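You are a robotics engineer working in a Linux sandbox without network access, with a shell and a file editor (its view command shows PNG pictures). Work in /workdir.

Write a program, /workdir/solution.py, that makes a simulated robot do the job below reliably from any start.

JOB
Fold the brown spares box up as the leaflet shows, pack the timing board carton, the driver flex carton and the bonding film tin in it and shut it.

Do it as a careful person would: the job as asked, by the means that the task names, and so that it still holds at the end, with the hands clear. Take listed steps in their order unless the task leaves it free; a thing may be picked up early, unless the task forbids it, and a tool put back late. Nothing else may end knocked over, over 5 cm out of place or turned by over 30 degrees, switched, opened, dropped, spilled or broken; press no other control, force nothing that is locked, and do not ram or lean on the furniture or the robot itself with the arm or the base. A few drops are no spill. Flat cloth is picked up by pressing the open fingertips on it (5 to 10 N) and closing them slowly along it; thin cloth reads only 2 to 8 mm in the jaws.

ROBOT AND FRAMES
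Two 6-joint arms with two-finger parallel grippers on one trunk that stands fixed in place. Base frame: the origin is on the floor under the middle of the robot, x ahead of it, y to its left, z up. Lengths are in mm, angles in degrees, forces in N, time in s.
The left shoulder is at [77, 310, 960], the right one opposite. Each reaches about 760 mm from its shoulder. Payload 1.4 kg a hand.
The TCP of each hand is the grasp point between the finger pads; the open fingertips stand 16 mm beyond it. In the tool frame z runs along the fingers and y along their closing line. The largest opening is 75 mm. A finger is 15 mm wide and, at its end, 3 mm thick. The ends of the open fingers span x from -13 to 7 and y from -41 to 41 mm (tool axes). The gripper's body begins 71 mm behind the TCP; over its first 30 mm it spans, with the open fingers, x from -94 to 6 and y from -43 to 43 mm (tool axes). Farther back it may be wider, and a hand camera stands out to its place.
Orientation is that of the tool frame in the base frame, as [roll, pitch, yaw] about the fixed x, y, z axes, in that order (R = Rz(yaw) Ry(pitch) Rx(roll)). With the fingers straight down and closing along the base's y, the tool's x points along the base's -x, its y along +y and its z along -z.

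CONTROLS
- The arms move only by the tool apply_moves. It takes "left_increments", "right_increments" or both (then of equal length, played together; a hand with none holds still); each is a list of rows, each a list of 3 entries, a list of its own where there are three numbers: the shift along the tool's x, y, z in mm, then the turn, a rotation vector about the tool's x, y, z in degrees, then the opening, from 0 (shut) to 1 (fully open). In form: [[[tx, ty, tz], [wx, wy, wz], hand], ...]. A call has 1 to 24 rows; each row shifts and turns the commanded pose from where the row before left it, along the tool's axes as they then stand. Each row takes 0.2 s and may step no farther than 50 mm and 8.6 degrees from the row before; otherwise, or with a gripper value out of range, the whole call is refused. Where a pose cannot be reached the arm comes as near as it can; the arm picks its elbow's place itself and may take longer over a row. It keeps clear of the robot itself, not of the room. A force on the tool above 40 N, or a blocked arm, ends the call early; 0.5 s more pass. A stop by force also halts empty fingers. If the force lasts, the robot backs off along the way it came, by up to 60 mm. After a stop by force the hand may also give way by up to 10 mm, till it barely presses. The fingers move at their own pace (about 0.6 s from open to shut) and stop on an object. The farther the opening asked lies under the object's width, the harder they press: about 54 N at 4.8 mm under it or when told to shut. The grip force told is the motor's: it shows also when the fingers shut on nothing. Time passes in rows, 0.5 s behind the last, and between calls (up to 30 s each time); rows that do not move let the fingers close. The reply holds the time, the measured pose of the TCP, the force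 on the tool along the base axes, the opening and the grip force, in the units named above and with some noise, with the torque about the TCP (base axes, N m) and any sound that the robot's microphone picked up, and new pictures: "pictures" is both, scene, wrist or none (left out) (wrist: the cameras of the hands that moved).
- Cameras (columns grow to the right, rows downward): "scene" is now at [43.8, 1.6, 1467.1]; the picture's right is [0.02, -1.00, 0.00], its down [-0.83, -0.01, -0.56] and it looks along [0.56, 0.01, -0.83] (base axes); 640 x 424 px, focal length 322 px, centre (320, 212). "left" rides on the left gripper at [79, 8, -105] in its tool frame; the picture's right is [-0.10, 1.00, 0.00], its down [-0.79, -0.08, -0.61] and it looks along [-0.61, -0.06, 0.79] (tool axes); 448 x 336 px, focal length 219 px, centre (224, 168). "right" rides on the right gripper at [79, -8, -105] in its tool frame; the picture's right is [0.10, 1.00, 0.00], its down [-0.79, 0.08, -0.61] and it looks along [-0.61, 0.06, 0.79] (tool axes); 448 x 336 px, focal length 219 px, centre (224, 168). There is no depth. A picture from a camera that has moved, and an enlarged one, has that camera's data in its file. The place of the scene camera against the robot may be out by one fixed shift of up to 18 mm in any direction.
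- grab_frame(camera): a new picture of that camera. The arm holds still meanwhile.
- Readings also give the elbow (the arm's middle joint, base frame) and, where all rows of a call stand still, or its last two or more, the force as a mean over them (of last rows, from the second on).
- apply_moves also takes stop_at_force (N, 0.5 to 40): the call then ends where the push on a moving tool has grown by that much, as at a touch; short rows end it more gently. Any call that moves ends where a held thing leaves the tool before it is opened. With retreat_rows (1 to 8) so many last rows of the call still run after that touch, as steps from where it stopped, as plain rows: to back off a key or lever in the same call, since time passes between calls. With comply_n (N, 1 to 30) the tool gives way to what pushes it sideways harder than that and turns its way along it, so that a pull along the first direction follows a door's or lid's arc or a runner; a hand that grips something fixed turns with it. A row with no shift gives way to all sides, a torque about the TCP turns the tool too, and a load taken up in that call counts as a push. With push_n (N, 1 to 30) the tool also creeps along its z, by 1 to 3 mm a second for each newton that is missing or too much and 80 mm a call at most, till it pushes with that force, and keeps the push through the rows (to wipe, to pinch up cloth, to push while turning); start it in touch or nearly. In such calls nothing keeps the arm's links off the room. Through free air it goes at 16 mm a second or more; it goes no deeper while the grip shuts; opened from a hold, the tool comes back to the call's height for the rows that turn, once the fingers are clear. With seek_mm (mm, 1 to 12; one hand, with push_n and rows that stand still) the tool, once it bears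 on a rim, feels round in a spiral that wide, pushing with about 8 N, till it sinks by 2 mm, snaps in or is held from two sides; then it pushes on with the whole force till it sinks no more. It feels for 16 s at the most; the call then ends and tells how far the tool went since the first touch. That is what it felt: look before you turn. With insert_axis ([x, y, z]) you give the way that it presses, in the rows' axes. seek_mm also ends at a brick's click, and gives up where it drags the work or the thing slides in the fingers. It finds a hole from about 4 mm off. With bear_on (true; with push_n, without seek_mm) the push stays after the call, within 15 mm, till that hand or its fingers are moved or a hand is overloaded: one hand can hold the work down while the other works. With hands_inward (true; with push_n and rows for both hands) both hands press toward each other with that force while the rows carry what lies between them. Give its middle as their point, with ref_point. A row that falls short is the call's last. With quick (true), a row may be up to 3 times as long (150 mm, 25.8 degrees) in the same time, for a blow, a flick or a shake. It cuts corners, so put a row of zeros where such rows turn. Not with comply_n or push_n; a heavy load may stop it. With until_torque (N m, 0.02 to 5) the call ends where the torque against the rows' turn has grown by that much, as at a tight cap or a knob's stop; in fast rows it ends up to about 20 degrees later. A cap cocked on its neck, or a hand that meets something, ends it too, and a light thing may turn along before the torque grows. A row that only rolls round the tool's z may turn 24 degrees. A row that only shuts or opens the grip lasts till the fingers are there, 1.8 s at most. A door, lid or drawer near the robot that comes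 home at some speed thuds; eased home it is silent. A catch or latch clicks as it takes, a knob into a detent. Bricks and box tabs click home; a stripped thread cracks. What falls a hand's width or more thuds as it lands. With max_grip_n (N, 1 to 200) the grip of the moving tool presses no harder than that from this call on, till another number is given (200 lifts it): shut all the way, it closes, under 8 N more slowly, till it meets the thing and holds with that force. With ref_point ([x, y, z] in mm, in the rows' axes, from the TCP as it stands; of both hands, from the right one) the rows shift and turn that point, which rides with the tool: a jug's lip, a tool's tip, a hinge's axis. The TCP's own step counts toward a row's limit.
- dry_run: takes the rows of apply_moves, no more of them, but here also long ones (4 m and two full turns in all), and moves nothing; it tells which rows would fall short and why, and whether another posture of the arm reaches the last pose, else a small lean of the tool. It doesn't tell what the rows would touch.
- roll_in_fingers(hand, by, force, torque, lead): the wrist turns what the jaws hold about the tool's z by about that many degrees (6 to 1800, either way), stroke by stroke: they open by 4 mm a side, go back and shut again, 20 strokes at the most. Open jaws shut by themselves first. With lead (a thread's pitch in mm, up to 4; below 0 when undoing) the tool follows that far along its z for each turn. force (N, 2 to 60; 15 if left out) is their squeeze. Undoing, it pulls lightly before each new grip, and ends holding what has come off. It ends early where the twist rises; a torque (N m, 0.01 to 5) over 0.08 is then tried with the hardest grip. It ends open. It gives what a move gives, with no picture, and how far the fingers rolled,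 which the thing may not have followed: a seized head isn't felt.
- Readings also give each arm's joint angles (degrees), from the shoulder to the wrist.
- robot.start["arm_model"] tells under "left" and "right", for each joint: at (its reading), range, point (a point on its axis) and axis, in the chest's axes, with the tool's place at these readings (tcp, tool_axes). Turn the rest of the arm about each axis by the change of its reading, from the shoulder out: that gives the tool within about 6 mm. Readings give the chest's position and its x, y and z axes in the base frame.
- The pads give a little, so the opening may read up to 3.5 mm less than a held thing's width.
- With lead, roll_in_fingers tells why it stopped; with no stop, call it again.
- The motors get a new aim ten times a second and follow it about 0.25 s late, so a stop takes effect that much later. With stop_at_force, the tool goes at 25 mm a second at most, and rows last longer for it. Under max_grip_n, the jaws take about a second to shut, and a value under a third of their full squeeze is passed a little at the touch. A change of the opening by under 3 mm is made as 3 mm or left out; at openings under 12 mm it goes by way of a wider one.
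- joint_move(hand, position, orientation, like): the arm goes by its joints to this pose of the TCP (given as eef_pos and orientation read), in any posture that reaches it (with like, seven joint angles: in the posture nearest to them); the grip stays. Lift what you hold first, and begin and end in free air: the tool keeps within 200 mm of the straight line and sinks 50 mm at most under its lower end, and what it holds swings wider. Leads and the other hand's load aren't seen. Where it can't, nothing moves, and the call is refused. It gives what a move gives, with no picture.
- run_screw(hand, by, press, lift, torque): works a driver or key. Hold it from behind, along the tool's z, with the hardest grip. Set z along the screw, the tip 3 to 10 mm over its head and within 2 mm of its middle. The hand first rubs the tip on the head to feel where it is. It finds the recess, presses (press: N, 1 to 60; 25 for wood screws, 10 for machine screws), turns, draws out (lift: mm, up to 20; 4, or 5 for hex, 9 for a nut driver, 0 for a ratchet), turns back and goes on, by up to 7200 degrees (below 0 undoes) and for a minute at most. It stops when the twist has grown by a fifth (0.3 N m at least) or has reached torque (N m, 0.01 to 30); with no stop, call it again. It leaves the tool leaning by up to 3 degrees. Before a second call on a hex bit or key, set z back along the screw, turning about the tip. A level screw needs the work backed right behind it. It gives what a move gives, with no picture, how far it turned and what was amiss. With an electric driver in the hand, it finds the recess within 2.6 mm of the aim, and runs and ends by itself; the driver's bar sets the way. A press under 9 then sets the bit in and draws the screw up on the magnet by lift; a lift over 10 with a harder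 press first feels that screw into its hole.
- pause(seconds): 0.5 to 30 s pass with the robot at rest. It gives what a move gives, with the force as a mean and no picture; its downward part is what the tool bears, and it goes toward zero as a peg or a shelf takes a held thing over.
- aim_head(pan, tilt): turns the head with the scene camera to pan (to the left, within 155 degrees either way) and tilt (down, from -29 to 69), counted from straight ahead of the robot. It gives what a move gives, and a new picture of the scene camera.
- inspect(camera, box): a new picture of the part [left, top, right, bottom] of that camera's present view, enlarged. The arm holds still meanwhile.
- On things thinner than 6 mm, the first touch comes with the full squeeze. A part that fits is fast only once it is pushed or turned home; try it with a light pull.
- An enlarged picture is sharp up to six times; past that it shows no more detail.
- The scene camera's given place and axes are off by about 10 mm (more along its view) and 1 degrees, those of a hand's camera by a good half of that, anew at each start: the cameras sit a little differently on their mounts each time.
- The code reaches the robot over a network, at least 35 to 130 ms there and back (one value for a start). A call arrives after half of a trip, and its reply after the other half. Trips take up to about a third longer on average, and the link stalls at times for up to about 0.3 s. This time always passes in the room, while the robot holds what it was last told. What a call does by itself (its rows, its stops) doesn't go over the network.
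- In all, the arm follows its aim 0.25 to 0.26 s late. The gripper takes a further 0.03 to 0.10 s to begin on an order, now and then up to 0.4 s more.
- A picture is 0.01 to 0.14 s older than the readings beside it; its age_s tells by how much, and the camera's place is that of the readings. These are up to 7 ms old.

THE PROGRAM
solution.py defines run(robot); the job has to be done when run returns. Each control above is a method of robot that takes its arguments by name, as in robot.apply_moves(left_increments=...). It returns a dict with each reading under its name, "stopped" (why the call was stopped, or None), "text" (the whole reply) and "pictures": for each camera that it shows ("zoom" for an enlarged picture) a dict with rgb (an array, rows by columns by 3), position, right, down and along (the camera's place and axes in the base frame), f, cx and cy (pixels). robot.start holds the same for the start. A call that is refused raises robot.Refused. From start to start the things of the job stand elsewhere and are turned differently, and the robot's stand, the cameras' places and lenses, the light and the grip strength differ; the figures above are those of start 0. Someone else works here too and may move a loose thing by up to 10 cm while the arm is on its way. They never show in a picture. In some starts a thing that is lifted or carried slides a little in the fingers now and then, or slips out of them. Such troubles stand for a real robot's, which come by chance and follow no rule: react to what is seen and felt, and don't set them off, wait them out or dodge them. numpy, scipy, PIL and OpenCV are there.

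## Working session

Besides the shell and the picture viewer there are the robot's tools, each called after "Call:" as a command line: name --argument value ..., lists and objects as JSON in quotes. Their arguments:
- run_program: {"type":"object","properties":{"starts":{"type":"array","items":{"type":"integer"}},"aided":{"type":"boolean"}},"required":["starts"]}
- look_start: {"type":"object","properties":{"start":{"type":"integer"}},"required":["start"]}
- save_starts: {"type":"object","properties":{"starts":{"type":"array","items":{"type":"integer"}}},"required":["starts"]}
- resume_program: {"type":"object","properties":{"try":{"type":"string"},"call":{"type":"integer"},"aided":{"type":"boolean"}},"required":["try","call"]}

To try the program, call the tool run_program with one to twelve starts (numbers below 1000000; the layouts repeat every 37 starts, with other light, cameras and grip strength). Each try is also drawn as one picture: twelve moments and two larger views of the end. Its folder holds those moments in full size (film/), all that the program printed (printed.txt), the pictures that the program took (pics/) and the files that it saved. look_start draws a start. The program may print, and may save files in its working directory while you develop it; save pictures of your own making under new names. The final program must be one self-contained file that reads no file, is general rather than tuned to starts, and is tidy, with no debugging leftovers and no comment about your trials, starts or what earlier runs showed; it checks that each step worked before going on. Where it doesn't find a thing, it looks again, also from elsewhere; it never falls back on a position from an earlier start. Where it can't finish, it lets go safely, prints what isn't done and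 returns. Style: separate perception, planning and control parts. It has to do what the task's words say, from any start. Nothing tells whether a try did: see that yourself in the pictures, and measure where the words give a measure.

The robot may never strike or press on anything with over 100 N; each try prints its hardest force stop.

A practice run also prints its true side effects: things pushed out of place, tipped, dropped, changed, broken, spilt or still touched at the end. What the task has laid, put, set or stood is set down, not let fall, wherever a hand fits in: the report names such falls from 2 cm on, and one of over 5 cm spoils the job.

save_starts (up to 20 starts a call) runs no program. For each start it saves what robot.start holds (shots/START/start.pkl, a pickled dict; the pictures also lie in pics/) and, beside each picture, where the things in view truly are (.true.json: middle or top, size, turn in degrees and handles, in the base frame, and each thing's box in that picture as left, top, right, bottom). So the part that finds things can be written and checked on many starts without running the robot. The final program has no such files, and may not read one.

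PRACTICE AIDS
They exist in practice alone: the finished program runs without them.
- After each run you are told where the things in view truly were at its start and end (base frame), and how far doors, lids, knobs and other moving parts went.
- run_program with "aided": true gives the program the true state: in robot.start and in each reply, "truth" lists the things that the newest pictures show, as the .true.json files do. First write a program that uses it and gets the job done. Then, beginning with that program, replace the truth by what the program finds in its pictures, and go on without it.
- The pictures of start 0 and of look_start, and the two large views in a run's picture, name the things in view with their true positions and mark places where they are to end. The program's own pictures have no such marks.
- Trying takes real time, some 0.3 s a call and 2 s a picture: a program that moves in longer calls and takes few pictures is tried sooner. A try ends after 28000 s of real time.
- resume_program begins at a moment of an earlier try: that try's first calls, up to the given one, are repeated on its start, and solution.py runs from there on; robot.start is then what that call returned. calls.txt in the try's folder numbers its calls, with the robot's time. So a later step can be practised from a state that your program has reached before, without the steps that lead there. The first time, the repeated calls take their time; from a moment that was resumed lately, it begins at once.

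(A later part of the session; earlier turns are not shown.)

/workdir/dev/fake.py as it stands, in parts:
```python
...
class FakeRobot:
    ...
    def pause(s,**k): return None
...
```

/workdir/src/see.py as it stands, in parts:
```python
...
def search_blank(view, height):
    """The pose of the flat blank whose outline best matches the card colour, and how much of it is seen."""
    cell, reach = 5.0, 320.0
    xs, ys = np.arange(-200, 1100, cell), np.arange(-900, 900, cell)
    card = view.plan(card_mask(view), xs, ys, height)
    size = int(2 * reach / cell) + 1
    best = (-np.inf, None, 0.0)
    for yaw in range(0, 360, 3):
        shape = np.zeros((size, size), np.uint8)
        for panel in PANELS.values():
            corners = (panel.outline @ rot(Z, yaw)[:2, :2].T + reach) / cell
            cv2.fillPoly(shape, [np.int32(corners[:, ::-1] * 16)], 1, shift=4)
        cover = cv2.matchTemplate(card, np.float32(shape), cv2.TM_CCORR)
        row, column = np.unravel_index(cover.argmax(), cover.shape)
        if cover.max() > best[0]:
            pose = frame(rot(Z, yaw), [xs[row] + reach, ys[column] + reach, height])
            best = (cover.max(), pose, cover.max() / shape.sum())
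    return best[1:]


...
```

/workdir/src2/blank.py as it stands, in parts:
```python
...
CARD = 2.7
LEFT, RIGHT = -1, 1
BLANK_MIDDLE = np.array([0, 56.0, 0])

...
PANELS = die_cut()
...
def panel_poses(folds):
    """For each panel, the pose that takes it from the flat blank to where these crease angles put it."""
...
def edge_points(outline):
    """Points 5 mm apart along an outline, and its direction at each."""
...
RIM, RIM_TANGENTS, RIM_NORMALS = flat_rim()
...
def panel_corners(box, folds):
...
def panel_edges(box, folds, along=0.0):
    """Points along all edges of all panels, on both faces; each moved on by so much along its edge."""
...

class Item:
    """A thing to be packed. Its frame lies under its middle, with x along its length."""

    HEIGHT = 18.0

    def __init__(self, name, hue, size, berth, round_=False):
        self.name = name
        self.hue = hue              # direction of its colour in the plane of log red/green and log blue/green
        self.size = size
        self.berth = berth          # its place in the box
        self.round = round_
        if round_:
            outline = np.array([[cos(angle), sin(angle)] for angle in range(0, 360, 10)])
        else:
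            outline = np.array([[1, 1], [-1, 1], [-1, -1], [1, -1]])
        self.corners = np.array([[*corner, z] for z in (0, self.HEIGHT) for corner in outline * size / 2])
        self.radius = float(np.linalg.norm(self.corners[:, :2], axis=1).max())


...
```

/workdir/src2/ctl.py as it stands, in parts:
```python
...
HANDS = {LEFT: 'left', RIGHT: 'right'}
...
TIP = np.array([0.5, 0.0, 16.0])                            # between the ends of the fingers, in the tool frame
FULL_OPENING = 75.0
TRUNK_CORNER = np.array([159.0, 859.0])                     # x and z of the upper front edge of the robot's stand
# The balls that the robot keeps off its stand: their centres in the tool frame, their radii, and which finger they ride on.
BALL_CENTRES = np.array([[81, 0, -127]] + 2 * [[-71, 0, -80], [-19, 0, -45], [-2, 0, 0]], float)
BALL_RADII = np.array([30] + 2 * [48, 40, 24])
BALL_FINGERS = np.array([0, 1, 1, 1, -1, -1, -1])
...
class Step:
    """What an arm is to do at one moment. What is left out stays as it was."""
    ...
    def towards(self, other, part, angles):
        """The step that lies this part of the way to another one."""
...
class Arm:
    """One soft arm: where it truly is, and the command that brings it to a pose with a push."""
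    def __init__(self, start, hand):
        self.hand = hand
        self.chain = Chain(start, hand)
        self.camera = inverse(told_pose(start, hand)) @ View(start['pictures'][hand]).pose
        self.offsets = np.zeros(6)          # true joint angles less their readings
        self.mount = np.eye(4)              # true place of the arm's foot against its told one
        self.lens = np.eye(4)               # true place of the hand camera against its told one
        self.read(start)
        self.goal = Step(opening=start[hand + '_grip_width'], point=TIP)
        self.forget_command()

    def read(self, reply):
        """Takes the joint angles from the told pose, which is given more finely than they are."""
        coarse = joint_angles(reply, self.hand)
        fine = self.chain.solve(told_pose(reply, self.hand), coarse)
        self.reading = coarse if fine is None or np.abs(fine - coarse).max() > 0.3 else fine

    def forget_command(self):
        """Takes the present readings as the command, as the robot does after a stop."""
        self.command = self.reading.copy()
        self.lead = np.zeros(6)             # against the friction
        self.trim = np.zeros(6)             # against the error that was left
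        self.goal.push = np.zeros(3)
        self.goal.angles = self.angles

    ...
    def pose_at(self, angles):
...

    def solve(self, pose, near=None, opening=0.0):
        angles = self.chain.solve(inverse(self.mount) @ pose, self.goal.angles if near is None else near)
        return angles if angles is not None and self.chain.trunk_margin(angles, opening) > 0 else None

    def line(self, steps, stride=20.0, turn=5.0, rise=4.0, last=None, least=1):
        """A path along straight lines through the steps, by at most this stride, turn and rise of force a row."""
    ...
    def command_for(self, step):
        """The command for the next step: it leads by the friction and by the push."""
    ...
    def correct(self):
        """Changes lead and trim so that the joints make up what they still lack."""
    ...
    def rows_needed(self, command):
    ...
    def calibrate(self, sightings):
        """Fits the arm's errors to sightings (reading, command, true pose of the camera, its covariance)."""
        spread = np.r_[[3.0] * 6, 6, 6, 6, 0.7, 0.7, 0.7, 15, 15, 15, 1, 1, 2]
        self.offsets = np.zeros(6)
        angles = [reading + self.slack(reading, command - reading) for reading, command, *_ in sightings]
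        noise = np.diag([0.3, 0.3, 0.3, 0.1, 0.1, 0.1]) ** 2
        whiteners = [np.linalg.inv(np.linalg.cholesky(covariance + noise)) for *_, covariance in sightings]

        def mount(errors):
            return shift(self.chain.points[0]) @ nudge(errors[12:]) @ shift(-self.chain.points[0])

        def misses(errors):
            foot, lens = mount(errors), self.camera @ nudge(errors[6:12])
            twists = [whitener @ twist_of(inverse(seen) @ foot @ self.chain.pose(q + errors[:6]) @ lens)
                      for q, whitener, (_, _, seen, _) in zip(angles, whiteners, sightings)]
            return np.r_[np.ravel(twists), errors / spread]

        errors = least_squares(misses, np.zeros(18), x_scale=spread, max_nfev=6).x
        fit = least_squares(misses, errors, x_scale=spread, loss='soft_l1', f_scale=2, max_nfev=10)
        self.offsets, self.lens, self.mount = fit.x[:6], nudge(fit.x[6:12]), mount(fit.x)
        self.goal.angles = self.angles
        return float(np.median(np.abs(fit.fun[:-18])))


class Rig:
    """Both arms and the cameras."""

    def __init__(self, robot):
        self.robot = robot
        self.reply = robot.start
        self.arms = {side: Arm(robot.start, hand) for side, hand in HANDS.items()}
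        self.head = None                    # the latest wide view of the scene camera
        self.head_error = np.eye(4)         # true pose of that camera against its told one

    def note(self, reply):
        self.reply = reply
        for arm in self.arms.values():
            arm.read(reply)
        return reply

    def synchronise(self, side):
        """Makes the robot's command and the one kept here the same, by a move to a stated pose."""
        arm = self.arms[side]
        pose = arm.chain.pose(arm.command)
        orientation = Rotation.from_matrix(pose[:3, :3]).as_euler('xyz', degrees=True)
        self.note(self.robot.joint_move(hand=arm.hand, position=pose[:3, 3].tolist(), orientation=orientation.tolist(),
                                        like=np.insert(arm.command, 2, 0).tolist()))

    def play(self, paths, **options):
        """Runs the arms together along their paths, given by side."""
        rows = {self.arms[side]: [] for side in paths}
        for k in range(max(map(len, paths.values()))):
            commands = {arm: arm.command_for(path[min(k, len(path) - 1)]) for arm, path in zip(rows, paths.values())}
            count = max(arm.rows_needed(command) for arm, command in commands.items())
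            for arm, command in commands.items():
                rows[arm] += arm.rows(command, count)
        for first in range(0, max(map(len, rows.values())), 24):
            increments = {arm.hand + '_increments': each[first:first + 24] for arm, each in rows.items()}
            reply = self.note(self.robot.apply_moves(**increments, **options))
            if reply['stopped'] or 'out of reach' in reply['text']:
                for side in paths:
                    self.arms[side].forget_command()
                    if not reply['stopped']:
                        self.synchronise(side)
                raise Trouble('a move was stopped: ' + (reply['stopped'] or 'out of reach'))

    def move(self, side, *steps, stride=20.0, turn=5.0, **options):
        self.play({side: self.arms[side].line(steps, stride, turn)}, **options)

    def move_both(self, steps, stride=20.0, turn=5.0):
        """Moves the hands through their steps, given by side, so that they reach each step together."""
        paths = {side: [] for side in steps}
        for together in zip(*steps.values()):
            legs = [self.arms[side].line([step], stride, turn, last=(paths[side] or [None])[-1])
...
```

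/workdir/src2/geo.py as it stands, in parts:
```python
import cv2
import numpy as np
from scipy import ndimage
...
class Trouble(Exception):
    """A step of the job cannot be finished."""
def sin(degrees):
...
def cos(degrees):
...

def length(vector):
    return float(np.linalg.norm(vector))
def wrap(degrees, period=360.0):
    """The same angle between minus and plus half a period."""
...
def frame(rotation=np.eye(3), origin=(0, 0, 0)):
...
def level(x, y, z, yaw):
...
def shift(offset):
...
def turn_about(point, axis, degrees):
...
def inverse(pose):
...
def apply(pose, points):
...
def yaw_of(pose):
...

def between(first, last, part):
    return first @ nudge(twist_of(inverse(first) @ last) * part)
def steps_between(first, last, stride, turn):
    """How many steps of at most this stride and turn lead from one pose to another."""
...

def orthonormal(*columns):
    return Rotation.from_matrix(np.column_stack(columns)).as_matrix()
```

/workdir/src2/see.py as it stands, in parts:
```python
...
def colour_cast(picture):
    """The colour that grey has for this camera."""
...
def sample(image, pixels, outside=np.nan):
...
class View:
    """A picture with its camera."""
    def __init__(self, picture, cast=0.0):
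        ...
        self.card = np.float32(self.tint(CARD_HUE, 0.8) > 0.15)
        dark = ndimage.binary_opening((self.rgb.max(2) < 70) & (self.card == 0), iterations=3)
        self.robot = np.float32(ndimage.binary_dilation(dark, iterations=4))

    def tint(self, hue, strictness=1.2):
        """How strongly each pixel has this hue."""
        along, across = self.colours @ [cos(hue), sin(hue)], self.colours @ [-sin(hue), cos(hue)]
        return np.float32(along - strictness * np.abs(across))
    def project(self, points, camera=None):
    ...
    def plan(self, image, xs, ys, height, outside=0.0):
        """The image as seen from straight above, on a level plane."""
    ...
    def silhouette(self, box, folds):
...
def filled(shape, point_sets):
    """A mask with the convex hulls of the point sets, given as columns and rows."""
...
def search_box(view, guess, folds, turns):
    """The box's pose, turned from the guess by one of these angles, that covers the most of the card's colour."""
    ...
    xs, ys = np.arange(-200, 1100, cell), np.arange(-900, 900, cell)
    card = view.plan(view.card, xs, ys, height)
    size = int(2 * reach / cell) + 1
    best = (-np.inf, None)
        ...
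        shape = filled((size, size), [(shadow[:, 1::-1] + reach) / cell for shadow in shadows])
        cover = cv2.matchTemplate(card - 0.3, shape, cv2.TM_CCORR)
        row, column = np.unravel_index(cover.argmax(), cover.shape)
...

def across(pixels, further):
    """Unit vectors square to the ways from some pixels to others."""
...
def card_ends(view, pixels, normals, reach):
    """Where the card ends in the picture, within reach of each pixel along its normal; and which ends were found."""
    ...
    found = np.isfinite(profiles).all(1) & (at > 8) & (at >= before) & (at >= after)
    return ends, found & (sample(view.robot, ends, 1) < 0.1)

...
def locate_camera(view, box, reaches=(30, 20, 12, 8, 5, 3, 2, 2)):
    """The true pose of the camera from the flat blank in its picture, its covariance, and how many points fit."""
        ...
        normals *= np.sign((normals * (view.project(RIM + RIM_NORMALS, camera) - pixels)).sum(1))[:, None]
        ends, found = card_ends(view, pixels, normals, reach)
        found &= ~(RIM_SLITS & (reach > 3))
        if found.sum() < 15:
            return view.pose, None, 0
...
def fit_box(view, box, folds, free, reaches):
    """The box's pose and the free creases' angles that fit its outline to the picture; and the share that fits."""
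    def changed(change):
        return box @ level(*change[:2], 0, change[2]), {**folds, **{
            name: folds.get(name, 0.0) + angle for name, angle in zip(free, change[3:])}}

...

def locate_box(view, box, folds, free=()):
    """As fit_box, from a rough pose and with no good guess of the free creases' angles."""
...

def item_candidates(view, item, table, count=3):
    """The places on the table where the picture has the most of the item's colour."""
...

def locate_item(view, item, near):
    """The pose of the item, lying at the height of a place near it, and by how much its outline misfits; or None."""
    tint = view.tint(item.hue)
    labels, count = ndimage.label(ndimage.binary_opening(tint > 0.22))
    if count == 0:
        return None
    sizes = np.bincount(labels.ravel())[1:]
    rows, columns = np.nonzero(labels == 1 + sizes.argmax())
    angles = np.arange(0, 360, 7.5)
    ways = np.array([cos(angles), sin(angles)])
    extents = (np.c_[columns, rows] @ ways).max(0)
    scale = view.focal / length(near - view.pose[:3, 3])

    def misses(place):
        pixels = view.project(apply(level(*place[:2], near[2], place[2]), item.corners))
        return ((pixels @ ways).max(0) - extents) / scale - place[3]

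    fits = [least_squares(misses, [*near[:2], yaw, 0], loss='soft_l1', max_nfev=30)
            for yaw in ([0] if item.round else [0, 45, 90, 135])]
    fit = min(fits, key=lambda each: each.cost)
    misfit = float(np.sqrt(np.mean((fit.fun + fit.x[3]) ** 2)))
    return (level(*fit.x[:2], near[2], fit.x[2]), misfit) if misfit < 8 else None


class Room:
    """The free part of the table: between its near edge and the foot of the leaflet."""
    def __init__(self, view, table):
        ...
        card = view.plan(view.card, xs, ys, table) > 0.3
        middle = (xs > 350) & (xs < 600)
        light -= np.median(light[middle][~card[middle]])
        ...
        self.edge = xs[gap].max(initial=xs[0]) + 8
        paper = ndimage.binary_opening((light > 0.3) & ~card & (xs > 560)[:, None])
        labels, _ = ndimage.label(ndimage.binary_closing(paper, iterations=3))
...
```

```bash
cd /workdir/src2; python3 - <<'E'
import re
def sub(f,a,b,n=1):
    s=open(f).read(); assert s.count(a)>=1,(f,a); open(f,'w').write(s.replace(a,b) if n==0 else s.replace(a,b,n))
sub('geo.py','import cv2\n','from functools import partial\nfrom itertools import product\n\nimport cv2\n')
sub('geo.py','''def length(vector):''','''def direction(degrees):
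    return np.array([cos(degrees), sin(degrees)])


def length(vector):''')
sub('geo.py','''def between(first''','''def apart(first, last):
    """How far two level poses lie apart, and by how much they are turned against each other."""
    return length(last[:2, 3] - first[:2, 3]), abs(wrap(yaw_of(last) - yaw_of(first)))


def between(first''')
sub('geo.py','''def orthonormal(''','''def cuboid(xs, ys, zs):
    return np.array(list(product(xs, ys, zs)), float)


def orthonormal(''')
sub('blank.py','LEFT, RIGHT = -1, 1\n','LEFT, RIGHT = SIDES = (-1, 1)\n')
s=open('blank.py').read(); i=s.index('class Item:')
s=s[:i]+'''def with_walls(side, front_ear, back_ear):
    """Crease angles that are the same on the left and on the right."""
    return {(name, each): angle for each in SIDES
            for name, angle in (('side', side), ('front ear', front_ear), ('back ear', back_ear))}


FLAT = {name: 0.0 for name in PANELS}
TRAY = {**FLAT, **with_walls(90, 90, 87), 'front': 90, 'top': 90, 'inner': 90}
SHUT = {**TRAY, 'back': 90, 'lid': 90, 'flap': 90, ('wing', LEFT): 90, ('wing', RIGHT): 90}


class Item:
    """A thing to be packed. Its frame lies under its middle, with x along its length."""

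    HEIGHT = 18.0

    def __init__(self, name, hue, size, berth, symmetry):
        self.name = name
        self.hue = hue              # direction of its colour in the plane of log red/green and log blue/green
        self.size = np.array(size)
        self.berth = berth          # its place in the box, lengthwise along y
        self.symmetry = symmetry    # a turn after which it grips and packs as before
        self.round = symmetry < 90
        if self.round:
            outline = direction(np.arange(0, 360, 10)).T * self.size / 2
        else:
            corners = np.array([[1, 1], [-1, 1], [-1, -1], [1, -1]]) * self.size / 2
            outline = np.vstack([corners, edge_points(corners)[0, :, :2]])
        self.points = np.array([[*point, z] for z in (0, self.HEIGHT) for point in outline])
        self.radius = float(np.linalg.norm(outline, axis=1).max())

    def turns(self):
        """The turns about its upright axis that leave it as it was."""
        return [level(0, 0, 0, yaw) for yaw in range(0, 360, self.symmetry)]

    def berths(self, box):
        return [box @ level(*self.berth, CARD, 90) @ turn for turn in self.turns()]


ITEMS = [Item('timing board carton', 21, (92, 46), (-44, 2), 180),
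         Item('driver flex carton', 125, (50, 46), (36, 29), 90),
         Item('bonding film tin', -134, (46, 46), (36, -26), 30)]
'''
open('blank.py','w').write(s)
sub('blank.py','folds.get(name, 0.0)','folds[name]')

# ---- see.py
sub('see.py','''        dark = ndimage.binary_opening((self.rgb.max(2) < 70) & (self.card == 0), iterations=3)
        self.robot = np.float32(ndimage.binary_dilation(dark, iterations=4))
''','''        self.hidden = np.zeros_like(self.card)

    def hide(self, solids, margin):
        """Marks what these convex solids, given by their corners, may cover."""
        mask = filled(self.card.shape, [self.project(corners) for corners in solids])
        self.hidden = cv2.dilate(mask, np.ones((2 * margin + 1,) * 2))
''')
sub('see.py','view.robot','view.hidden',0)
sub('see.py','''    card = view.plan(view.card, xs, ys, height)
    size''','''    card = view.plan((view.card - 0.3) * (1 - view.hidden), xs, ys, height)
    size''')
sub('see.py','cv2.matchTemplate(card - 0.3,','cv2.matchTemplate(card,')
sub('see.py','''def across(''','''def search_folds(view, box, folds, free):
    """The angles of the free creases with which the box covers the most of the card's colour."""
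    gain = (view.card - 0.5) * (1 - view.hidden)
    degree = 0.3 * (view.focal / length(box[:3, 3] - view.pose[:3, 3])) ** 2

    def merit(trial):
        return (view.silhouette(box, trial) * gain).sum() - degree * sum(abs(trial[name] - folds[name]) for name in free)

    best = folds
    if 'back' in free and 'lid' in free:
        best = max([best] + [{**best, 'back': back, 'lid': lid} for back, lid in product(range(0, 91, 10), repeat=2)],
                   key=merit)
    for name in free:
        angles = np.arange(best[name] % 6 - 18, 125 if name == 'flap' else 102, 6)
        best = max(({**best, name: angle} for angle in angles), key=merit)
    return best


def across(''')
sub('see.py','''folds.get(name, 0.0) + angle for''','''folds[name] + angle for''')
sub('see.py','''        ends, found = card_ends(view, pixels, normals, reach)
        found &= outer
''','''        outer &= sample(view.hidden, pixels, 1) < 0.1
        ends, found = card_ends(view, pixels, normals, reach)
        found &= outer
''')
s=open('see.py').read(); i=s.index('def locate_box'); k=s.index('def item_candidates')
s=s[:i]+'''def locate_box(view, box, folds, free):
    """As fit_box, from a rough pose and with no good guess of the free creases' angles."""
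    box, folds, _ = fit_box(view, box, search_folds(view, box, folds, free), (), (16, 12, 8, 5))
    return fit_box(view, box, search_folds(view, box, folds, free), free, (8, 5, 3, 2, 2))


'''+s[k:]
i=s.index('def locate_item'); k=s.index('class Room')
s=s[:i]+'''def locate_item(view, item, near):
    """The pose of the item, if the picture shows it near this place and at its height."""
    around = filled(view.card.shape, [view.project(near + item.points * [1, 1, 0] * (1 + 45 / item.size.min()) @ turn)
                                      for turn in (rot(Z, yaw) for yaw in range(0, 180, 20))])
    labels, count = ndimage.label(ndimage.binary_opening((view.tint(item.hue) > 0.22) & (around > 0)))
    if count == 0:
        return None
    sizes = np.bincount(labels.ravel())[1:]
    rows, columns = np.nonzero(np.r_[False, sizes > 0.1 * sizes.max()][labels])
    ways = direction(np.arange(0, 360, 7.5))
    extents = (np.c_[columns, rows] @ ways).max(0)
    scale = view.focal / length(near - view.pose[:3, 3])

    def misses(place):
        pixels = view.project(apply(level(*place[:2], near[2], place[2]), item.points))
        return ((pixels @ ways).max(0) - extents) / scale - place[3]

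    fits = [least_squares(misses, [*near[:2], yaw, 0], loss='soft_l1', max_nfev=30)
            for yaw in ([0] if item.round else [0, 45, 90, 135])]
    fit = min(fits, key=lambda each: each.cost)
    misfit = np.sqrt(np.mean((fit.fun + fit.x[3]) ** 2))
    return level(*fit.x[:2], near[2], fit.x[2]) if misfit < 8 else None


'''+s[k:]
s+='''
    def short_of_leaflet(self, points):
        """How far each of these points lies in front of the leaflet."""
        return np.interp(points[..., 1], self.leaflet[:, 1], self.leaflet[:, 0]) - points[..., 0]
'''
s=s.replace('''(light > 0.3) & ~card & (xs > 560)[:, None])''','''(light > 0.3) & ~card & seen & (xs > 560)[:, None])''').replace('''        middle = (xs > 350)''','''        seen = view.plan(view.hidden, xs, ys, table, 1) < 0.1
        middle = (xs > 350)''')
s=s.replace("self.colours @ [cos(hue), sin(hue)], self.colours @ [-sin(hue), cos(hue)]","self.colours @ direction(hue), self.colours @ direction(hue + 90)")
open('see.py','w').write(s)

# ---- ctl.py
sub('ctl.py','''FULL_OPENING = 75.0
''','''FULL_OPENING = 75.0
FINGER = np.vstack([cuboid((-5.5, 6.5), (0, 3), (16,)), cuboid((-80, 6.5), (0, 26), (-71,))])
PALM = np.vstack([cuboid((-94, 6), (-45, 45), (-71, -101)), cuboid((-84, -4), (-40, 40), (-190,))])
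CAMERA_ARM = cuboid((0, 95), (-24, 24), (-90, -125))
''')
sub('ctl.py','''    def solve(self, pose, near=None, opening=0.0):
        angles = self.chain.solve(inverse(self.mount) @ pose, self.goal.angles if near is None else near)
''','''    def fingers(self):
        """The corners of each finger."""
        return [apply(self.pose, (FINGER + Y * self.width / 2) * [1, way, 1]) for way in (1, -1)]

    def solids(self):
        """The corners of convex solids that enclose the arm and the hand."""
        joints = apply(self.mount, self.chain.links(self.angles)[1])[:, None] + cuboid(*[(-45, 45)] * 3)
        links = [np.vstack(pair) for pair in zip(joints[1:], joints[2:])]
        return links + [apply(self.pose, PALM), apply(self.pose, CAMERA_ARM)] + self.fingers()

    def solve(self, pose, near, opening=0.0):
        angles = self.chain.solve(inverse(self.mount) @ pose, near)
''')
sub('ctl.py','''        self.reading = coarse if fine''','''        self.width = reply[self.hand + '_grip_width']
        self.reading = coarse if fine''')
sub('ctl.py',"Step(opening=start[hand + '_grip_width'], point=TIP)","Step(opening=self.width, point=TIP)")
sub('ctl.py',"self.goal.push = np.zeros(3)","self.goal.push = NO_PUSH")
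sub('ctl.py',"TRUNK_CORNER =","NO_PUSH = np.zeros(3)\nTRUNK_CORNER =")
sub('ctl.py',"        return float(np.median(np.abs(fit.fun[:-18])))","        return float(np.median(np.abs(fit.fun[:-18])))")
s=open('ctl.py').read(); i=s.index('class Rig:')
s=s[:i]+'''class Rig:
    """Both arms and the cameras."""

    def __init__(self, robot):
        self.robot = robot
        self.arms = {side: Arm(robot.start, hand) for side, hand in HANDS.items()}
        self.casts = {camera: colour_cast(picture) for camera, picture in robot.start['pictures'].items()}
        self.head = None                    # the latest wide view of the scene camera
        self.head_error = np.eye(4)         # true pose of that camera against its told one
        self.clock = robot.start['clock']
        self.clicks = 0

    def note(self, reply):
        self.clock = reply['clock']
        self.clicks += (reply.get('heard') or '').count('click')
        for arm in self.arms.values():
            arm.read(reply)
        return reply

    def synchronise(self, side):
        """Makes the robot's command and the one kept here the same, by a move to a stated pose."""
        arm = self.arms[side]
        pose = arm.chain.pose(arm.command)
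        orientation = Rotation.from_matrix(pose[:3, :3]).as_euler('xyz', degrees=True)
        try:
            self.note(self.robot.joint_move(hand=arm.hand, position=pose[:3, 3].tolist(), orientation=orientation.tolist(),
                                            like=np.insert(arm.command, 2, 0).tolist()))
        except self.robot.Refused:
            arm.forget_command()

    def play(self, paths, **options):
        """Runs the arms together along their paths, given by side."""
        rows = {self.arms[side]: [] for side in paths}
        for k in range(max(map(len, paths.values()))):
            commands = {arm: arm.command_for(path[min(k, len(path) - 1)]) for arm, path in zip(rows, paths.values())}
            count = max(arm.rows_needed(command) for arm, command in commands.items())
            for arm, command in commands.items():
                rows[arm] += arm.rows(command, count)
        for first in range(0, max(map(len, rows.values())), 24):
            increments = {arm.hand + '_increments': each[first:first + 24] for arm, each in rows.items()}
            try:
                reply = self.note(self.robot.apply_moves(**increments, **options))
                hitch = reply['stopped'] or ('out of reach' if 'out of reach' in reply['text'] else None)
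            except self.robot.Refused as refusal:
                hitch = str(refusal)
            if hitch:
                for side in paths:
                    self.arms[side].forget_command()
                    self.synchronise(side)
                raise Trouble(f'a move was cut short ({hitch})')

    def move(self, side, *steps, stride=20.0, turn=5.0, **options):
        self.play({side: self.arms[side].line(steps, stride, turn)}, **options)

    def move_both(self, steps, stride=20.0, turn=5.0):
        """Moves the hands through their steps, given by side, so that they reach each step together."""
        paths = {side: [self.arms[side].goal] for side in steps}
        for together in zip(*steps.values()):
            count = max(len(self.arms[side].line([step], stride, turn, last=paths[side][-1]))
                        for side, step in zip(steps, together))
            for side, step in zip(steps, together):
                paths[side] += self.arms[side].line([step], last=paths[side][-1], least=count)
        self.play({side: path[1:] for side, path in paths.items()})

    def settle(self, *sides, within=1.2):
        """Corrects the commands till the hands, in free air, are at their goals."""
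        for _ in range(4):
            astray = [side for side in sides if length(self.arms[side].miss) > within]
            if not astray:
                return
            for side in astray:
                self.arms[side].correct()
            self.play({side: [self.arms[side].goal] for side in astray})

    def grip(self, side, force, thickness, what):
        """Shuts the fingers with this force and checks that something of this thickness is between them."""
        self.move(side, Step(opening=0), max_grip_n=force)
        if abs(self.arms[side].width - thickness) > 4:
            self.move(side, Step(), Step())
        self.check_grip(side, thickness, what)

    def check_grip(self, side, thickness, what):
        if not max(1.0, thickness - 6) < self.arms[side].width < thickness + 6:
            raise Trouble(f'the {HANDS[side]} hand does not hold {what}')

    def wait(self, seconds):
        self.note(self.robot.pause(seconds=seconds))

    def turn_head(self, pan, tilt):
        self.note(self.robot.aim_head(pan=pan, tilt=tilt))

    def picture(self, camera):
        return View(self.robot.grab_frame(camera=camera)['pictures'][camera], self.casts[camera])

    def hand_view(self, side):
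        """A picture of this hand's camera, with the camera's true pose."""
        arm = self.arms[side]
        view = self.picture(arm.hand)
        view.pose = arm.pose @ arm.camera @ arm.lens
        view.hide(arm.fingers(), 12)
        return view

    def from_head(self, view, pose):
        view.pose = pose
        view.hide([solid for arm in self.arms.values() for solid in arm.solids()], round(view.focal / 120))
        return view

    def scene_view(self):
        view = self.picture('scene')
        self.head = self.from_head(view, self.head_error @ view.pose)
        return self.head

    def close_view(self, points, margin):
        """An enlarged picture of the scene camera that shows these points with a margin in mm."""
        pixels = self.head.project(points[:, None] + cuboid((-margin, margin), (-margin, margin), (0,))).reshape(-1, 2)
        size = np.array(self.head.rgb.shape[1::-1], float)
        half = size / 2 * min(1.0, (np.ptp(pixels, axis=0) / size).max())
        middle = np.clip((pixels.min(0) + pixels.max(0)) / 2, half, size - half)
        box = [int(round(edge)) for edge in (*(middle - half), *(middle + half))]
        picture = self.robot.inspect(camera='scene', box=box)['pictures']['zoom']
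        return self.from_head(View(picture, self.casts['scene']), self.head.pose)

    def shift_world(self, correction):
        """Moves the frame in which all places are given."""
        self.head_error = correction @ self.head_error
        self.head.pose = correction @ self.head.pose
        for arm in self.arms.values():
            arm.mount = correction @ arm.mount
'''
open('ctl.py','w').write(s)
E
cat > bench.py <<'E'
from ctl import *

# =============================================================================
# What is known of the things on the table
# =============================================================================

BENCH_HEIGHT = 740.0    # a first guess; the blank's size in the pictures corrects it


class Bench:
    def __init__(self, rig):
        self.rig = rig
        self.box = level(400, 0, BENCH_HEIGHT, 0)
        self.folds = dict(FLAT)
        self.items = {}             # the pose of each item when it was last seen
        self.room = None
        self.last_card = None       # where the card's colour was when the box was last found

    @property
    def table(self):
        return self.box[2, 3]

    def obstacles(self, but=None):
        """Points on the edges of the box and of the items."""
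        return np.vstack([panel_edges(self.box, self.folds)]
                         + [apply(pose, item.points) for item, pose in self.items.items() if item is not but])

    def find_blank(self):
        """Finds the flat blank and, from it, the table's plane. Turns the head if need be."""
        for pan in (None, 0, 25, -25):
            if pan is not None:
                self.rig.turn_head(pan, 58)
            self.rig.head_error = np.eye(4)
            view = self.rig.scene_view()
            seen = search_box(view, self.box, FLAT, range(0, 360, 3))
            for each in (view, self.rig.close_view(apply(seen, RIM), 30)):
                camera, _, fitting = locate_camera(each, seen, (8, 5, 3, 2, 2))
                seen = each.pose @ inverse(camera) @ seen
            if fitting > 0.4 * len(RIM):
                self.box = level(*seen[:3, 3], yaw_of(seen))
                self.rig.head_error = self.box @ inverse(seen)
                return
        raise Trouble('the flat box is nowhere to be seen')

    def take_bearings(self):
        """Ties the frame to the arms' true feet, and finds the free part of the table."""
        feet = [apply(arm.mount, arm.chain.points[0]) - arm.chain.points[0] for arm in self.rig.arms.values()]
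        correction = shift(-np.mean(feet, axis=0))
        self.rig.shift_world(correction)
        self.box = correction @ self.box
        self.room = Room(self.rig.head, self.table)

    def find_box(self, *free, turn=60):
        """Finds the box, turned by this much at most, and measures the free creases."""
        view = self.rig.scene_view()
        box, folds = self.box, self.folds
        for _ in range(2 if free else 1):
            folds = search_folds(view, box, folds, free)
            box = search_box(view, box, folds, range(-turn, turn + 1, 3))
        close = self.rig.close_view(np.vstack(panel_corners(box, folds)), 35)
        box, folds, share = locate_box(close, box, {**folds, **self.folds} if not free else folds, free)
        if share < 0.45:
            raise Trouble('the box does not look as it should')
        self.box, self.folds, self.last_card = box, folds, view.card

    def box_has_moved(self):
        """Whether card shows, near the box, where there was none."""
        view = self.rig.scene_view()
        near = ndimage.distance_transform_edt(view.silhouette(self.box, self.folds) == 0)
        new = ndimage.distance_transform_edt(self.last_card == 0) > 2.5
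        return (view.card * (new & (near > 2.5) & (near < 40))).sum() > 60

    def resting_place(self, place):
        """The place, at the height of the table or of the box's floor, whichever lies there."""
        inside = (np.abs(apply(inverse(self.box), place)[:2]) < PANELS['base'].outline.max(0)).all()
        return np.r_[place[:2], self.table + CARD * inside]

    def find_item(self, item):
        """Finds the item with the scene camera, among the places that have its colour."""
        for place in item_candidates(self.rig.head, item, self.table):
            near = self.resting_place(place)
            if self.spot_item(self.rig.close_view(near[None], 85), item, near):
                return True
        return False

    def spot_item(self, view, item, near):
        pose = locate_item(view, item, near)
        if pose is not None:
            self.items[item] = pose
        return pose is not None

    def is_packed(self, item):
        """Whether the item, when last seen, lay in its place in the box."""
        offsets = [apart(self.items[item], berth) for berth in item.berths(self.box)]
        return any(distance < 10 and (item.round or turn < 12) for distance, turn in offsets)
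E
sed -i 's/locate_box(close, box, {\*\*folds, \*\*self.folds} if not free else folds, free)/locate_box(close, box, folds, free)/' bench.py
cat > plan.py <<'E'
from bench import *

# =============================================================================
# Planning: ways through free air
# =============================================================================

HAND_CORNERS = np.array([[x, y, z] for x, z, half in ((6, 16, 41), (-94, -71, 43), (92, -105, 21))
                         for y in (-half, half)])


def upright(heading):
    """The tool pointing straight down, with its x axis (the camera's side) along this level heading."""
    return np.column_stack([heading, np.cross(-Z, heading), -Z])


def leaning(heading, lean):
    """The tool with its camera towards this heading and its top leaning that way too."""
    return rot(np.cross(Z, heading), lean) @ upright(heading)


def tool_at(rotation, place, point=TIP):
    """The pose of the tool that is turned so and has this point of it at this place."""
    return frame(rotation, place - rotation @ point)


def raised(pose, height):
    return shift(Z * height) @ pose


def drawn_back(pose, distance):
    return pose @ shift(-Z * distance)


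def parking_pose(side, table):
    return frame(upright(-X), [260, -side * 440, table + 220])


def lookout_poses(side, table):
    """Poses from which a hand's camera sees its half of the table."""
    return [frame(upright(-X), [x, -side * y, table + 230]) for x, y in ((420, 380), (420, 160), (300, 250))]


def headroom(pose, obstacles):
    """How far the pose has to be raised for the hand to pass over the table and over what stands near it."""
    corners = apply(pose, HAND_CORNERS)
    near = np.linalg.norm(obstacles[:, None, :2] - corners[:, :2], axis=2).min(1) < 75
    floor = obstacles[near, 2].max(initial=obstacles[:, 2].min() + 46) + 20
    return max(0.0, floor - corners[:, 2].min())


def posture_above(arm, pose, height, near):
    """The joint angles for the pose, raised by as much of this height as the arm can reach."""
    for part, seed in product((1, 0.8, 0.6, 0.4, 0), (near, arm.chain.zero)):
        angles = arm.solve(raised(pose, part * height), seed)
        if angles is not None:
            return angles
    raise Trouble(f'the {arm.hand} hand cannot reach {pose[:3, 3].round()}')


def transit(arm, step, obstacles):
    """A path that rises over the obstacles, swings to above the step's pose and comes straight down to it."""
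    first, last = (posture_above(arm, pose, headroom(pose, obstacles), arm.goal.angles) for pose in (arm.aim, step.pose))
    path = arm.line([Step(arm.pose_at(first), push=NO_PUSH)], stride=25)
    swing = np.linspace(first, last, int(np.abs(last - first).max() / 6) + 2)
    heights = ndimage.maximum_filter1d([headroom(arm.pose_at(angles), obstacles) for angles in swing], 3)
    for angles, height in zip(swing[1:], heights[1:]):
        path.append(path[-1].towards(step, 1, posture_above(arm, arm.pose_at(angles), height, angles)))
    return path + arm.line([step], stride=25, last=path[-1])


def ease(arm, poses):
    """How far the joints stay from their limits, and the arm from being stretched, along these poses."""
    margin, angles = np.inf, arm.chain.zero
    for pose in poses:
        angles = arm.solve(pose, angles, FULL_OPENING)
        if angles is None:
            return -np.inf
        margin = min(margin, (angles - arm.chain.low).min(), (arm.chain.high - angles).min(), angles[2] - 30)
    return margin


def survey_poses(arm, side, box, count=12):
    """Varied poses from which the hand's camera sees the flat blank, ordered so that the ways are short."""
    chance = np.random.default_rng(0)
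    farthest = apply(box, RIM)[:, 0].max() - 60
    postures = []
    for _ in range(800):
        rotation = (rot(Z, side * chance.uniform(-60, 100)) @ rot(X, chance.uniform(-35, 35))
                    @ rot(Y, chance.uniform(-25, 30)) @ upright(-X))
        spot = apply(box, [chance.uniform(-70, 70), chance.uniform(-80, 60), 0])
        pose = tool_at(rotation, spot - rotation @ [-0.4, 0, 0.92] * chance.uniform(180, 250), arm.camera[:3, 3])
        corners = apply(pose, HAND_CORNERS)
        if corners[:, 2].min() > box[2, 3] + 75 and 190 < corners[:, 0].min() and corners[:, 0].max() < farthest:
            if ease(arm, [pose]) > 6:
                postures.append(arm.solve(pose, arm.chain.zero))
        if len(postures) == 5 * count:
            break
    if len(postures) < count:
        raise Trouble(f'the blank lies out of reach of the {arm.hand} hand')
    postures = np.array(postures)
    scaled = postures / postures.std(0)
    chosen = [0]
    while len(chosen) < count:
        chosen.append(np.linalg.norm(scaled[:, None] - scaled[chosen], axis=2).min(1).argmax())
    ordered = [arm.goal.angles]
    while chosen:
        nearest = min(chosen, key=lambda k: np.abs(postures[k] - ordered[-1]).max())
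        chosen.remove(nearest)
        ordered.append(postures[nearest])
    return [arm.pose_at(angles) for angles in ordered[1:]]


# =============================================================================
# Planning: where the box stands for each part of the job, and its ways there
# =============================================================================

STATIONS = {'sides': (370, 0, -90), 'front': (420, -20, -55), 'lid': (465, -100, 22), 'shut': (420, -60, 0)}
DRAG_SPOTS = [(68, -149), (110, -98), (110, 92), (105, 168), (105, 208), (54, 264)]    # near corners of panels


def kept_from_leaflet(box, folds, room):
    return shift(X * min(0.0, room.short_of_leaflet(np.vstack(panel_corners(box, folds))).min() - 15)) @ box


def station(name, folds, room, table):
    """The box's pose in which the arms best reach what they have to, as far as the table allows."""
    x, y, yaw = STATIONS[name]
    if name == 'front':
        x = max(x, room.edge + 150)
    return kept_from_leaflet(level(x, y, table, yaw), folds, room)


def sliding_way(box, goal, folds, room):
    """The poses through which the box slides to the goal."""
    return [box] + [kept_from_leaflet(between(box, goal, part), folds, room) for part in np.linspace(0, 1, 9)[1:]]


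def stroke_way(box, goal, room, share=1.0):
    """The poses of the flat blank in one stroke towards the goal."""
    middle = apply(box, BLANK_MIDDLE)
    offset = apply(goal, BLANK_MIDDLE) - middle
    offset *= 120 / max(length(offset), 120)
    turn = np.clip(wrap(yaw_of(goal) - yaw_of(box)), -50, 50)
    poses = [shift(offset * part) @ turn_about(middle, Z, turn * part) @ box for part in np.linspace(0, share, 7)]
    return [box] + [kept_from_leaflet(pose, FLAT, room) for pose in poses[1:]]


def drag_stroke(arms, boxes, room):
    """For each hand, the fingertip's poses that slide the blank through the box poses; None if there are none."""
    tracks = [np.array([apply(box, [side * x, y, CARD]) for box in boxes]) for x, y in DRAG_SPOTS for side in SIDES]
    choices = {LEFT: [], RIGHT: []}
    for (side, arm), track in product(arms.items(), tracks):
        if track[:, 0].min() > max(room.edge + 20, 260) and (side * track[:, 1]).max() < 40:
            towards_foot = (arm.chain.points[0] - track.mean(0)) * [1, 1, 0]
            poses = [tool_at(leaning(towards_foot / length(towards_foot), 20), place) for place in track]
            margin = ease(arm, poses)
            if margin > 3 and room.short_of_leaflet(track).min() > 80:
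                choices[side].append((min(margin, 15), track, poses))
    best, stroke = 0, None
    for (left_margin, left_track, left_poses), (right_margin, right_track, right_poses) in product(*choices.values()):
        gap = (left_track - right_track)[:, 1].min()
        score = min(gap, 220) + 3 * min(left_margin, right_margin)
        if gap > 140 and score > best:
            best, stroke = score, {LEFT: left_poses, RIGHT: right_poses}
    return stroke


class Footprint:
    """The part of the table that the box sweeps over in the course of the job."""

    CELL = 4.0
    ORIGIN = np.array([0.0, -700.0])

    def __init__(self, box, folds, room):
        table, boxes = box[2, 3], [box]
        sides, front = (station(name, FLAT, room, table) for name in ('sides', 'front'))
        lid, shut = (station(name, TRAY, room, table) for name in ('lid', 'shut'))
        if folds['side', LEFT] < 45:
            for _ in range(5):
                boxes += stroke_way(boxes[-1], sides, room)
        if folds['front'] < 80:
            boxes += sliding_way(boxes[-1], front, FLAT, room)
        sweep = [(each, folds) for each in boxes]
        for first, last in ((boxes[-1], lid), (lid, front), (front, shut)):
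            sweep += [(each, TRAY) for each in sliding_way(first, last, TRAY, room)]
        shapes = [(corners[:, :2] - self.ORIGIN) / self.CELL for each in sweep for corners in panel_corners(*each)]
        self.distances = ndimage.distance_transform_edt(filled((350, 250), shapes) == 0) * self.CELL

    def distance(self, points):
        return sample(self.distances, (points[..., :2] - self.ORIGIN) / self.CELL, 0.0)


# =============================================================================
# Planning: the fingers on the box
# =============================================================================

OUTER, INNER = 1, -1


def crease_frame(name, along=0.0):
    """A frame on the table under this place of a panel's crease: x towards the panel's free edge, z up."""
    panel = PANELS[name]
    outward = np.cross(Z, panel.axis)
    return frame(np.column_stack([outward, -panel.axis, Z]), panel.crease * [1, 1, 0] + along * np.abs(panel.axis))


class Jaws:
    """Steps for jaws that close across a crease. Places and pushes are given along the crease frame's x and z."""

    def __init__(self, crease, facing, lean=0):
        self.crease, self.facing, self.lean = crease, facing, lean
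        self.outward = crease[:3, 0]

    def fingertip(self, finger, width):
        return TIP + finger * self.facing * Y * width / 2 + X * 6 * np.sign(self.lean)

    def step(self, finger, x, z, tilt, width, push=(0, 0), opening=None):
        """This finger's tip at a place, with the top of the tool tilted inward."""
        point = self.fingertip(finger, width)
        rotation = rot(Y, -tilt) @ leaning(self.facing * Y, self.lean)
        return Step(self.crease @ tool_at(rotation, np.array([x, 0, z]), point), width if opening is None else opening,
                    self.crease[:3, :3] @ [push[0], 0, push[1]], point)

    def fingers(self):
        """The makers of steps for the outer finger, for the middle between the fingers and for the inner finger."""
        return [partial(self.step, finger) for finger in (OUTER, 0, INNER)]

    def place(self, pose):
        """Where the middle between the fingertips is when the tool has this pose."""
        return apply(inverse(self.crease) @ pose, self.fingertip(0, 0))[::2]


def fingertip_on(box, side, x, y, z, lean):
    """The shut fingers of this side's hand on a place of its half of the box, their top leaning outward."""
    return box @ tool_at(rot(Y, side * lean) @ upright(-Y), np.array([side * x, y, z]))


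def side_wall_grip(side):
    return tool_at(upright(-Y), np.array([side * 86.5, 10, CARD]))


def front_wall_grip(x):
    return tool_at(upright(-X), np.array([x, -65.6, 9]))


def tipped(box, angle):
    """The box tipped forward over the foot of its front wall."""
    return box @ turn_about(np.array([0, -70.35, 0]), X, angle)


def pinch(panel, tip, along, camera, lean, opening, push):
    """The jaws on both faces of a panel. The tip's place and the ways of fingers and camera are those on the flat blank."""
    rotation = np.column_stack([camera, np.cross(along, camera), along]) @ rot(Y, -lean)
    return Step(panel @ tool_at(rotation, np.array(tip) + Z * CARD / 2), opening, panel[:3, 2] * push, TIP)


def ear_pinch(box, ear, angle, opening=0, back=0, push=0, radius=36, offset=0):
    name, side = ear
    end = 1 if name == 'back ear' else -1
    panel = box @ panel_poses({**FLAT, ('side', side): 93, ear: angle})[ear]
    tip = [side * (110.7 + back), end * (65.8 + radius), offset]
    return pinch(panel, tip, -side * X, -end * Y, 15, opening, push)


def wing_pinch(box, side, slope, angle, opening=0, back=0):
    panel = box @ panel_poses({**FLAT, 'back': slope, ('wing', side): angle})['wing', side]
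    return pinch(panel, [side * 108, 210 + back, 0], -Y, -side * X, -5, opening, 0)


def flap_pinch(box, slope, angle, opening=0, back=0):
    panel = box @ panel_poses({**FLAT, 'back': slope, 'flap': angle})['flap']
    return pinch(panel, [-20, 258.8 + back, 0], -Y, -X, 15, opening, 0)


def lid_pinch(box, slope, bend=0, opening=0, back=0, push=0):
    """The jaws on the lid from beyond its flap. They push as if at the top of the back wall, to spare the lid's crease."""
    poses = panel_poses({**FLAT, 'back': slope, 'lid': bend})
    wall = box @ poses['back']
    pose = pinch(box @ poses['lid'], [-20, 219.8 + back, 0], -Y, -X, 15, opening, 0).pose
    return Step(pose, opening, wall[:3, 2] * push, apply(inverse(pose) @ wall, [0, 113.8, CARD / 2]))


def counter_hold(box, grip, slope, lift):
    """The hand on the front wall, holding the box down against this lift on the lid."""
    inset = lift * (70 + 138 * cos(slope)) / 4 / max(lift, 5)
    return Step(box @ grip, push=-Z * 4 * min(lift, 5), point=apply(inverse(grip), grip[:3, 3] + [0, inset, -16]))


def lid_spot(slope, bend):
    """The place on the outside of the lid at which a finger pushes it, along x and z of the back crease's frame."""
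    face = CARD / 2 * direction(slope + bend - 90)
    return [0, CARD / 2] + 44.8 * direction(slope) + 55 * direction(slope + bend) + face


def lid_push(jaws, slope, bend, rake, push=0, offset=(0, 0), opening=0):
    """A finger on the outside of the lid, with the tool raked by this much from the level."""
    return jaws.step(INNER, *lid_spot(slope, bend) + offset, rake - 90, opening, push * direction(slope + bend + 90))


def lid_straddle(jaws, bend, on_lid, on_wall):
    """One finger behind the upright back wall and the other on the lid, pushing with these forces."""
    span = lid_spot(90, bend) - [CARD / 2, 37]
    rake = np.degrees(np.arctan2(-span[0], span[1]))
    step = jaws.step(INNER, *lid_spot(90, bend), rake - 90, length(span), on_lid * direction(180 + bend) - [on_wall, 0])
    step.point = jaws.fingertip((on_wall - on_lid) / (on_wall + on_lid) if on_wall else INNER, length(span))
    return step


# =============================================================================
# Planning: picking and placing the items
# =============================================================================

class Grasp:
    """A way for a hand to hold an item."""

    PLAY = 14.0     # of the open jaws round the item

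    def __init__(self, side, item, yaw, lean):
        self.side, self.item, self.lean = side, item, lean
        self.pose = tool_at(leaning(rot(Z, yaw) @ X, lean), Z * (4 + 6 * sin(lean)))
        self.width = item.size[0 if yaw % 180 == 90 else 1]

    def step(self, place, height=0.0, opening=0.0, push=0.0):
        return Step(raised(place, height) @ self.pose, opening, -Z * push, TIP)

    def clearance(self, place, obstacles):
        """How far the open hand, round the item in this place, stays from the obstacles."""
        x, y, z = apply(inverse(place @ self.pose), obstacles).T
        depth, y = TIP[2] - z, np.abs(y)
        face = (self.width + self.PLAY) / 2 + np.interp(depth, (0, 28, 80), (2.5, 5.5, 24))
        finger = np.max([-depth, x - 6.5, 0.77 * (-5.5 - 0.84 * depth - x), y - face], axis=0)
        palm = np.max([87 - depth, x - 6.5, -94 - x, y - 45], axis=0)
        camera = np.max([105 - depth, x - 95, -x, y - 24], axis=0)
        return np.min([finger, palm, camera])


def carrying_way(item, first, last, box, obstacles):
    """The poses of an item on a way as low as may be, from above one place to above another, round the box's lid."""
    start, end = (apply(inverse(box), pose[:3, 3]) for pose in (first, last))
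    places = [first, last]
    if abs(end[0]) < 86 and abs(start[0]) > 170 and start[1] > end[1]:
        places.insert(1, shift(box[:3, 0] * (np.sign(start[0]) * 170 - end[0])) @ last)
    way = [first] + [between(one, other, part) for one, other in zip(places, places[1:])
                     for part in np.linspace(0, 1, steps_between(one, other, 12, 5) + 1)[1:]]
    tops = [obstacles[np.linalg.norm(obstacles[:, :2] - pose[:2, 3], axis=1) < item.radius + 15, 2]
            .max(initial=box[2, 3] + 10) for pose in way]
    return [raised(pose, top + 10 - pose[2, 3]) for pose, top in zip(way, ndimage.maximum_filter1d(tops, 5))]


def choose_grasp(arms, item, place, targets, box, obstacles):
    """The grasp with which a hand best takes the item from its place to one of the targets, and that target."""
    options = []
    for side, yaw, lean in product(SIDES, range(0, 360, item.symmetry), (0, 15)):
        grasp = Grasp(side, item, yaw, lean)
        at_place = grasp.clearance(place, obstacles)
        for rank, target in enumerate(targets):
            clearance = min(at_place, grasp.clearance(target, obstacles))
            distance = length((place[:3, 3] - arms[side].chain.points[0])[:2])
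            if clearance > 0:
                options.append((min(clearance, 9) - apart(place, target)[1] / 60 - lean / 15 - distance / 100 - rank / 99,
                                grasp, target))
    for _, grasp, target in sorted(options, key=lambda option: -option[0]):
        arm = arms[grasp.side]
        if ease(arm, [target @ grasp.pose]) > 5 and ease(arm, [place @ grasp.pose]) > 5:
            way = [raised(place, 50), *carrying_way(item, place, target, box, obstacles)[::2], target]
            if ease(arm, [pose @ grasp.pose for pose in way]) > 3:
                return grasp, target
    raise Trouble(f'there is no way to take the {item.name} where it has to go')


def free_places(item, place, others, footprint, room):
    """Poses for the item on the table, out of the box's way and clear of the other items; the nearest first."""
    spots = cuboid(np.arange(300, 540, 20), np.arange(-420, 421, 20), (place[2, 3],))
    free = ((footprint.distance(spots) > item.radius + 45) & (spots[:, 0] > room.edge + item.radius + 35)
            & (room.short_of_leaflet(spots) > 130))
    for other, pose in others.items():
        free &= np.linalg.norm(spots - pose[:3, 3], axis=1) > item.radius + other.radius + 35
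    nearest = sorted(spots[free], key=lambda spot: length(spot - place[:3, 3]))[:8]
    return [frame(place[:3, :3], spot) for spot in nearest]
E
```

```text
(no output)
```

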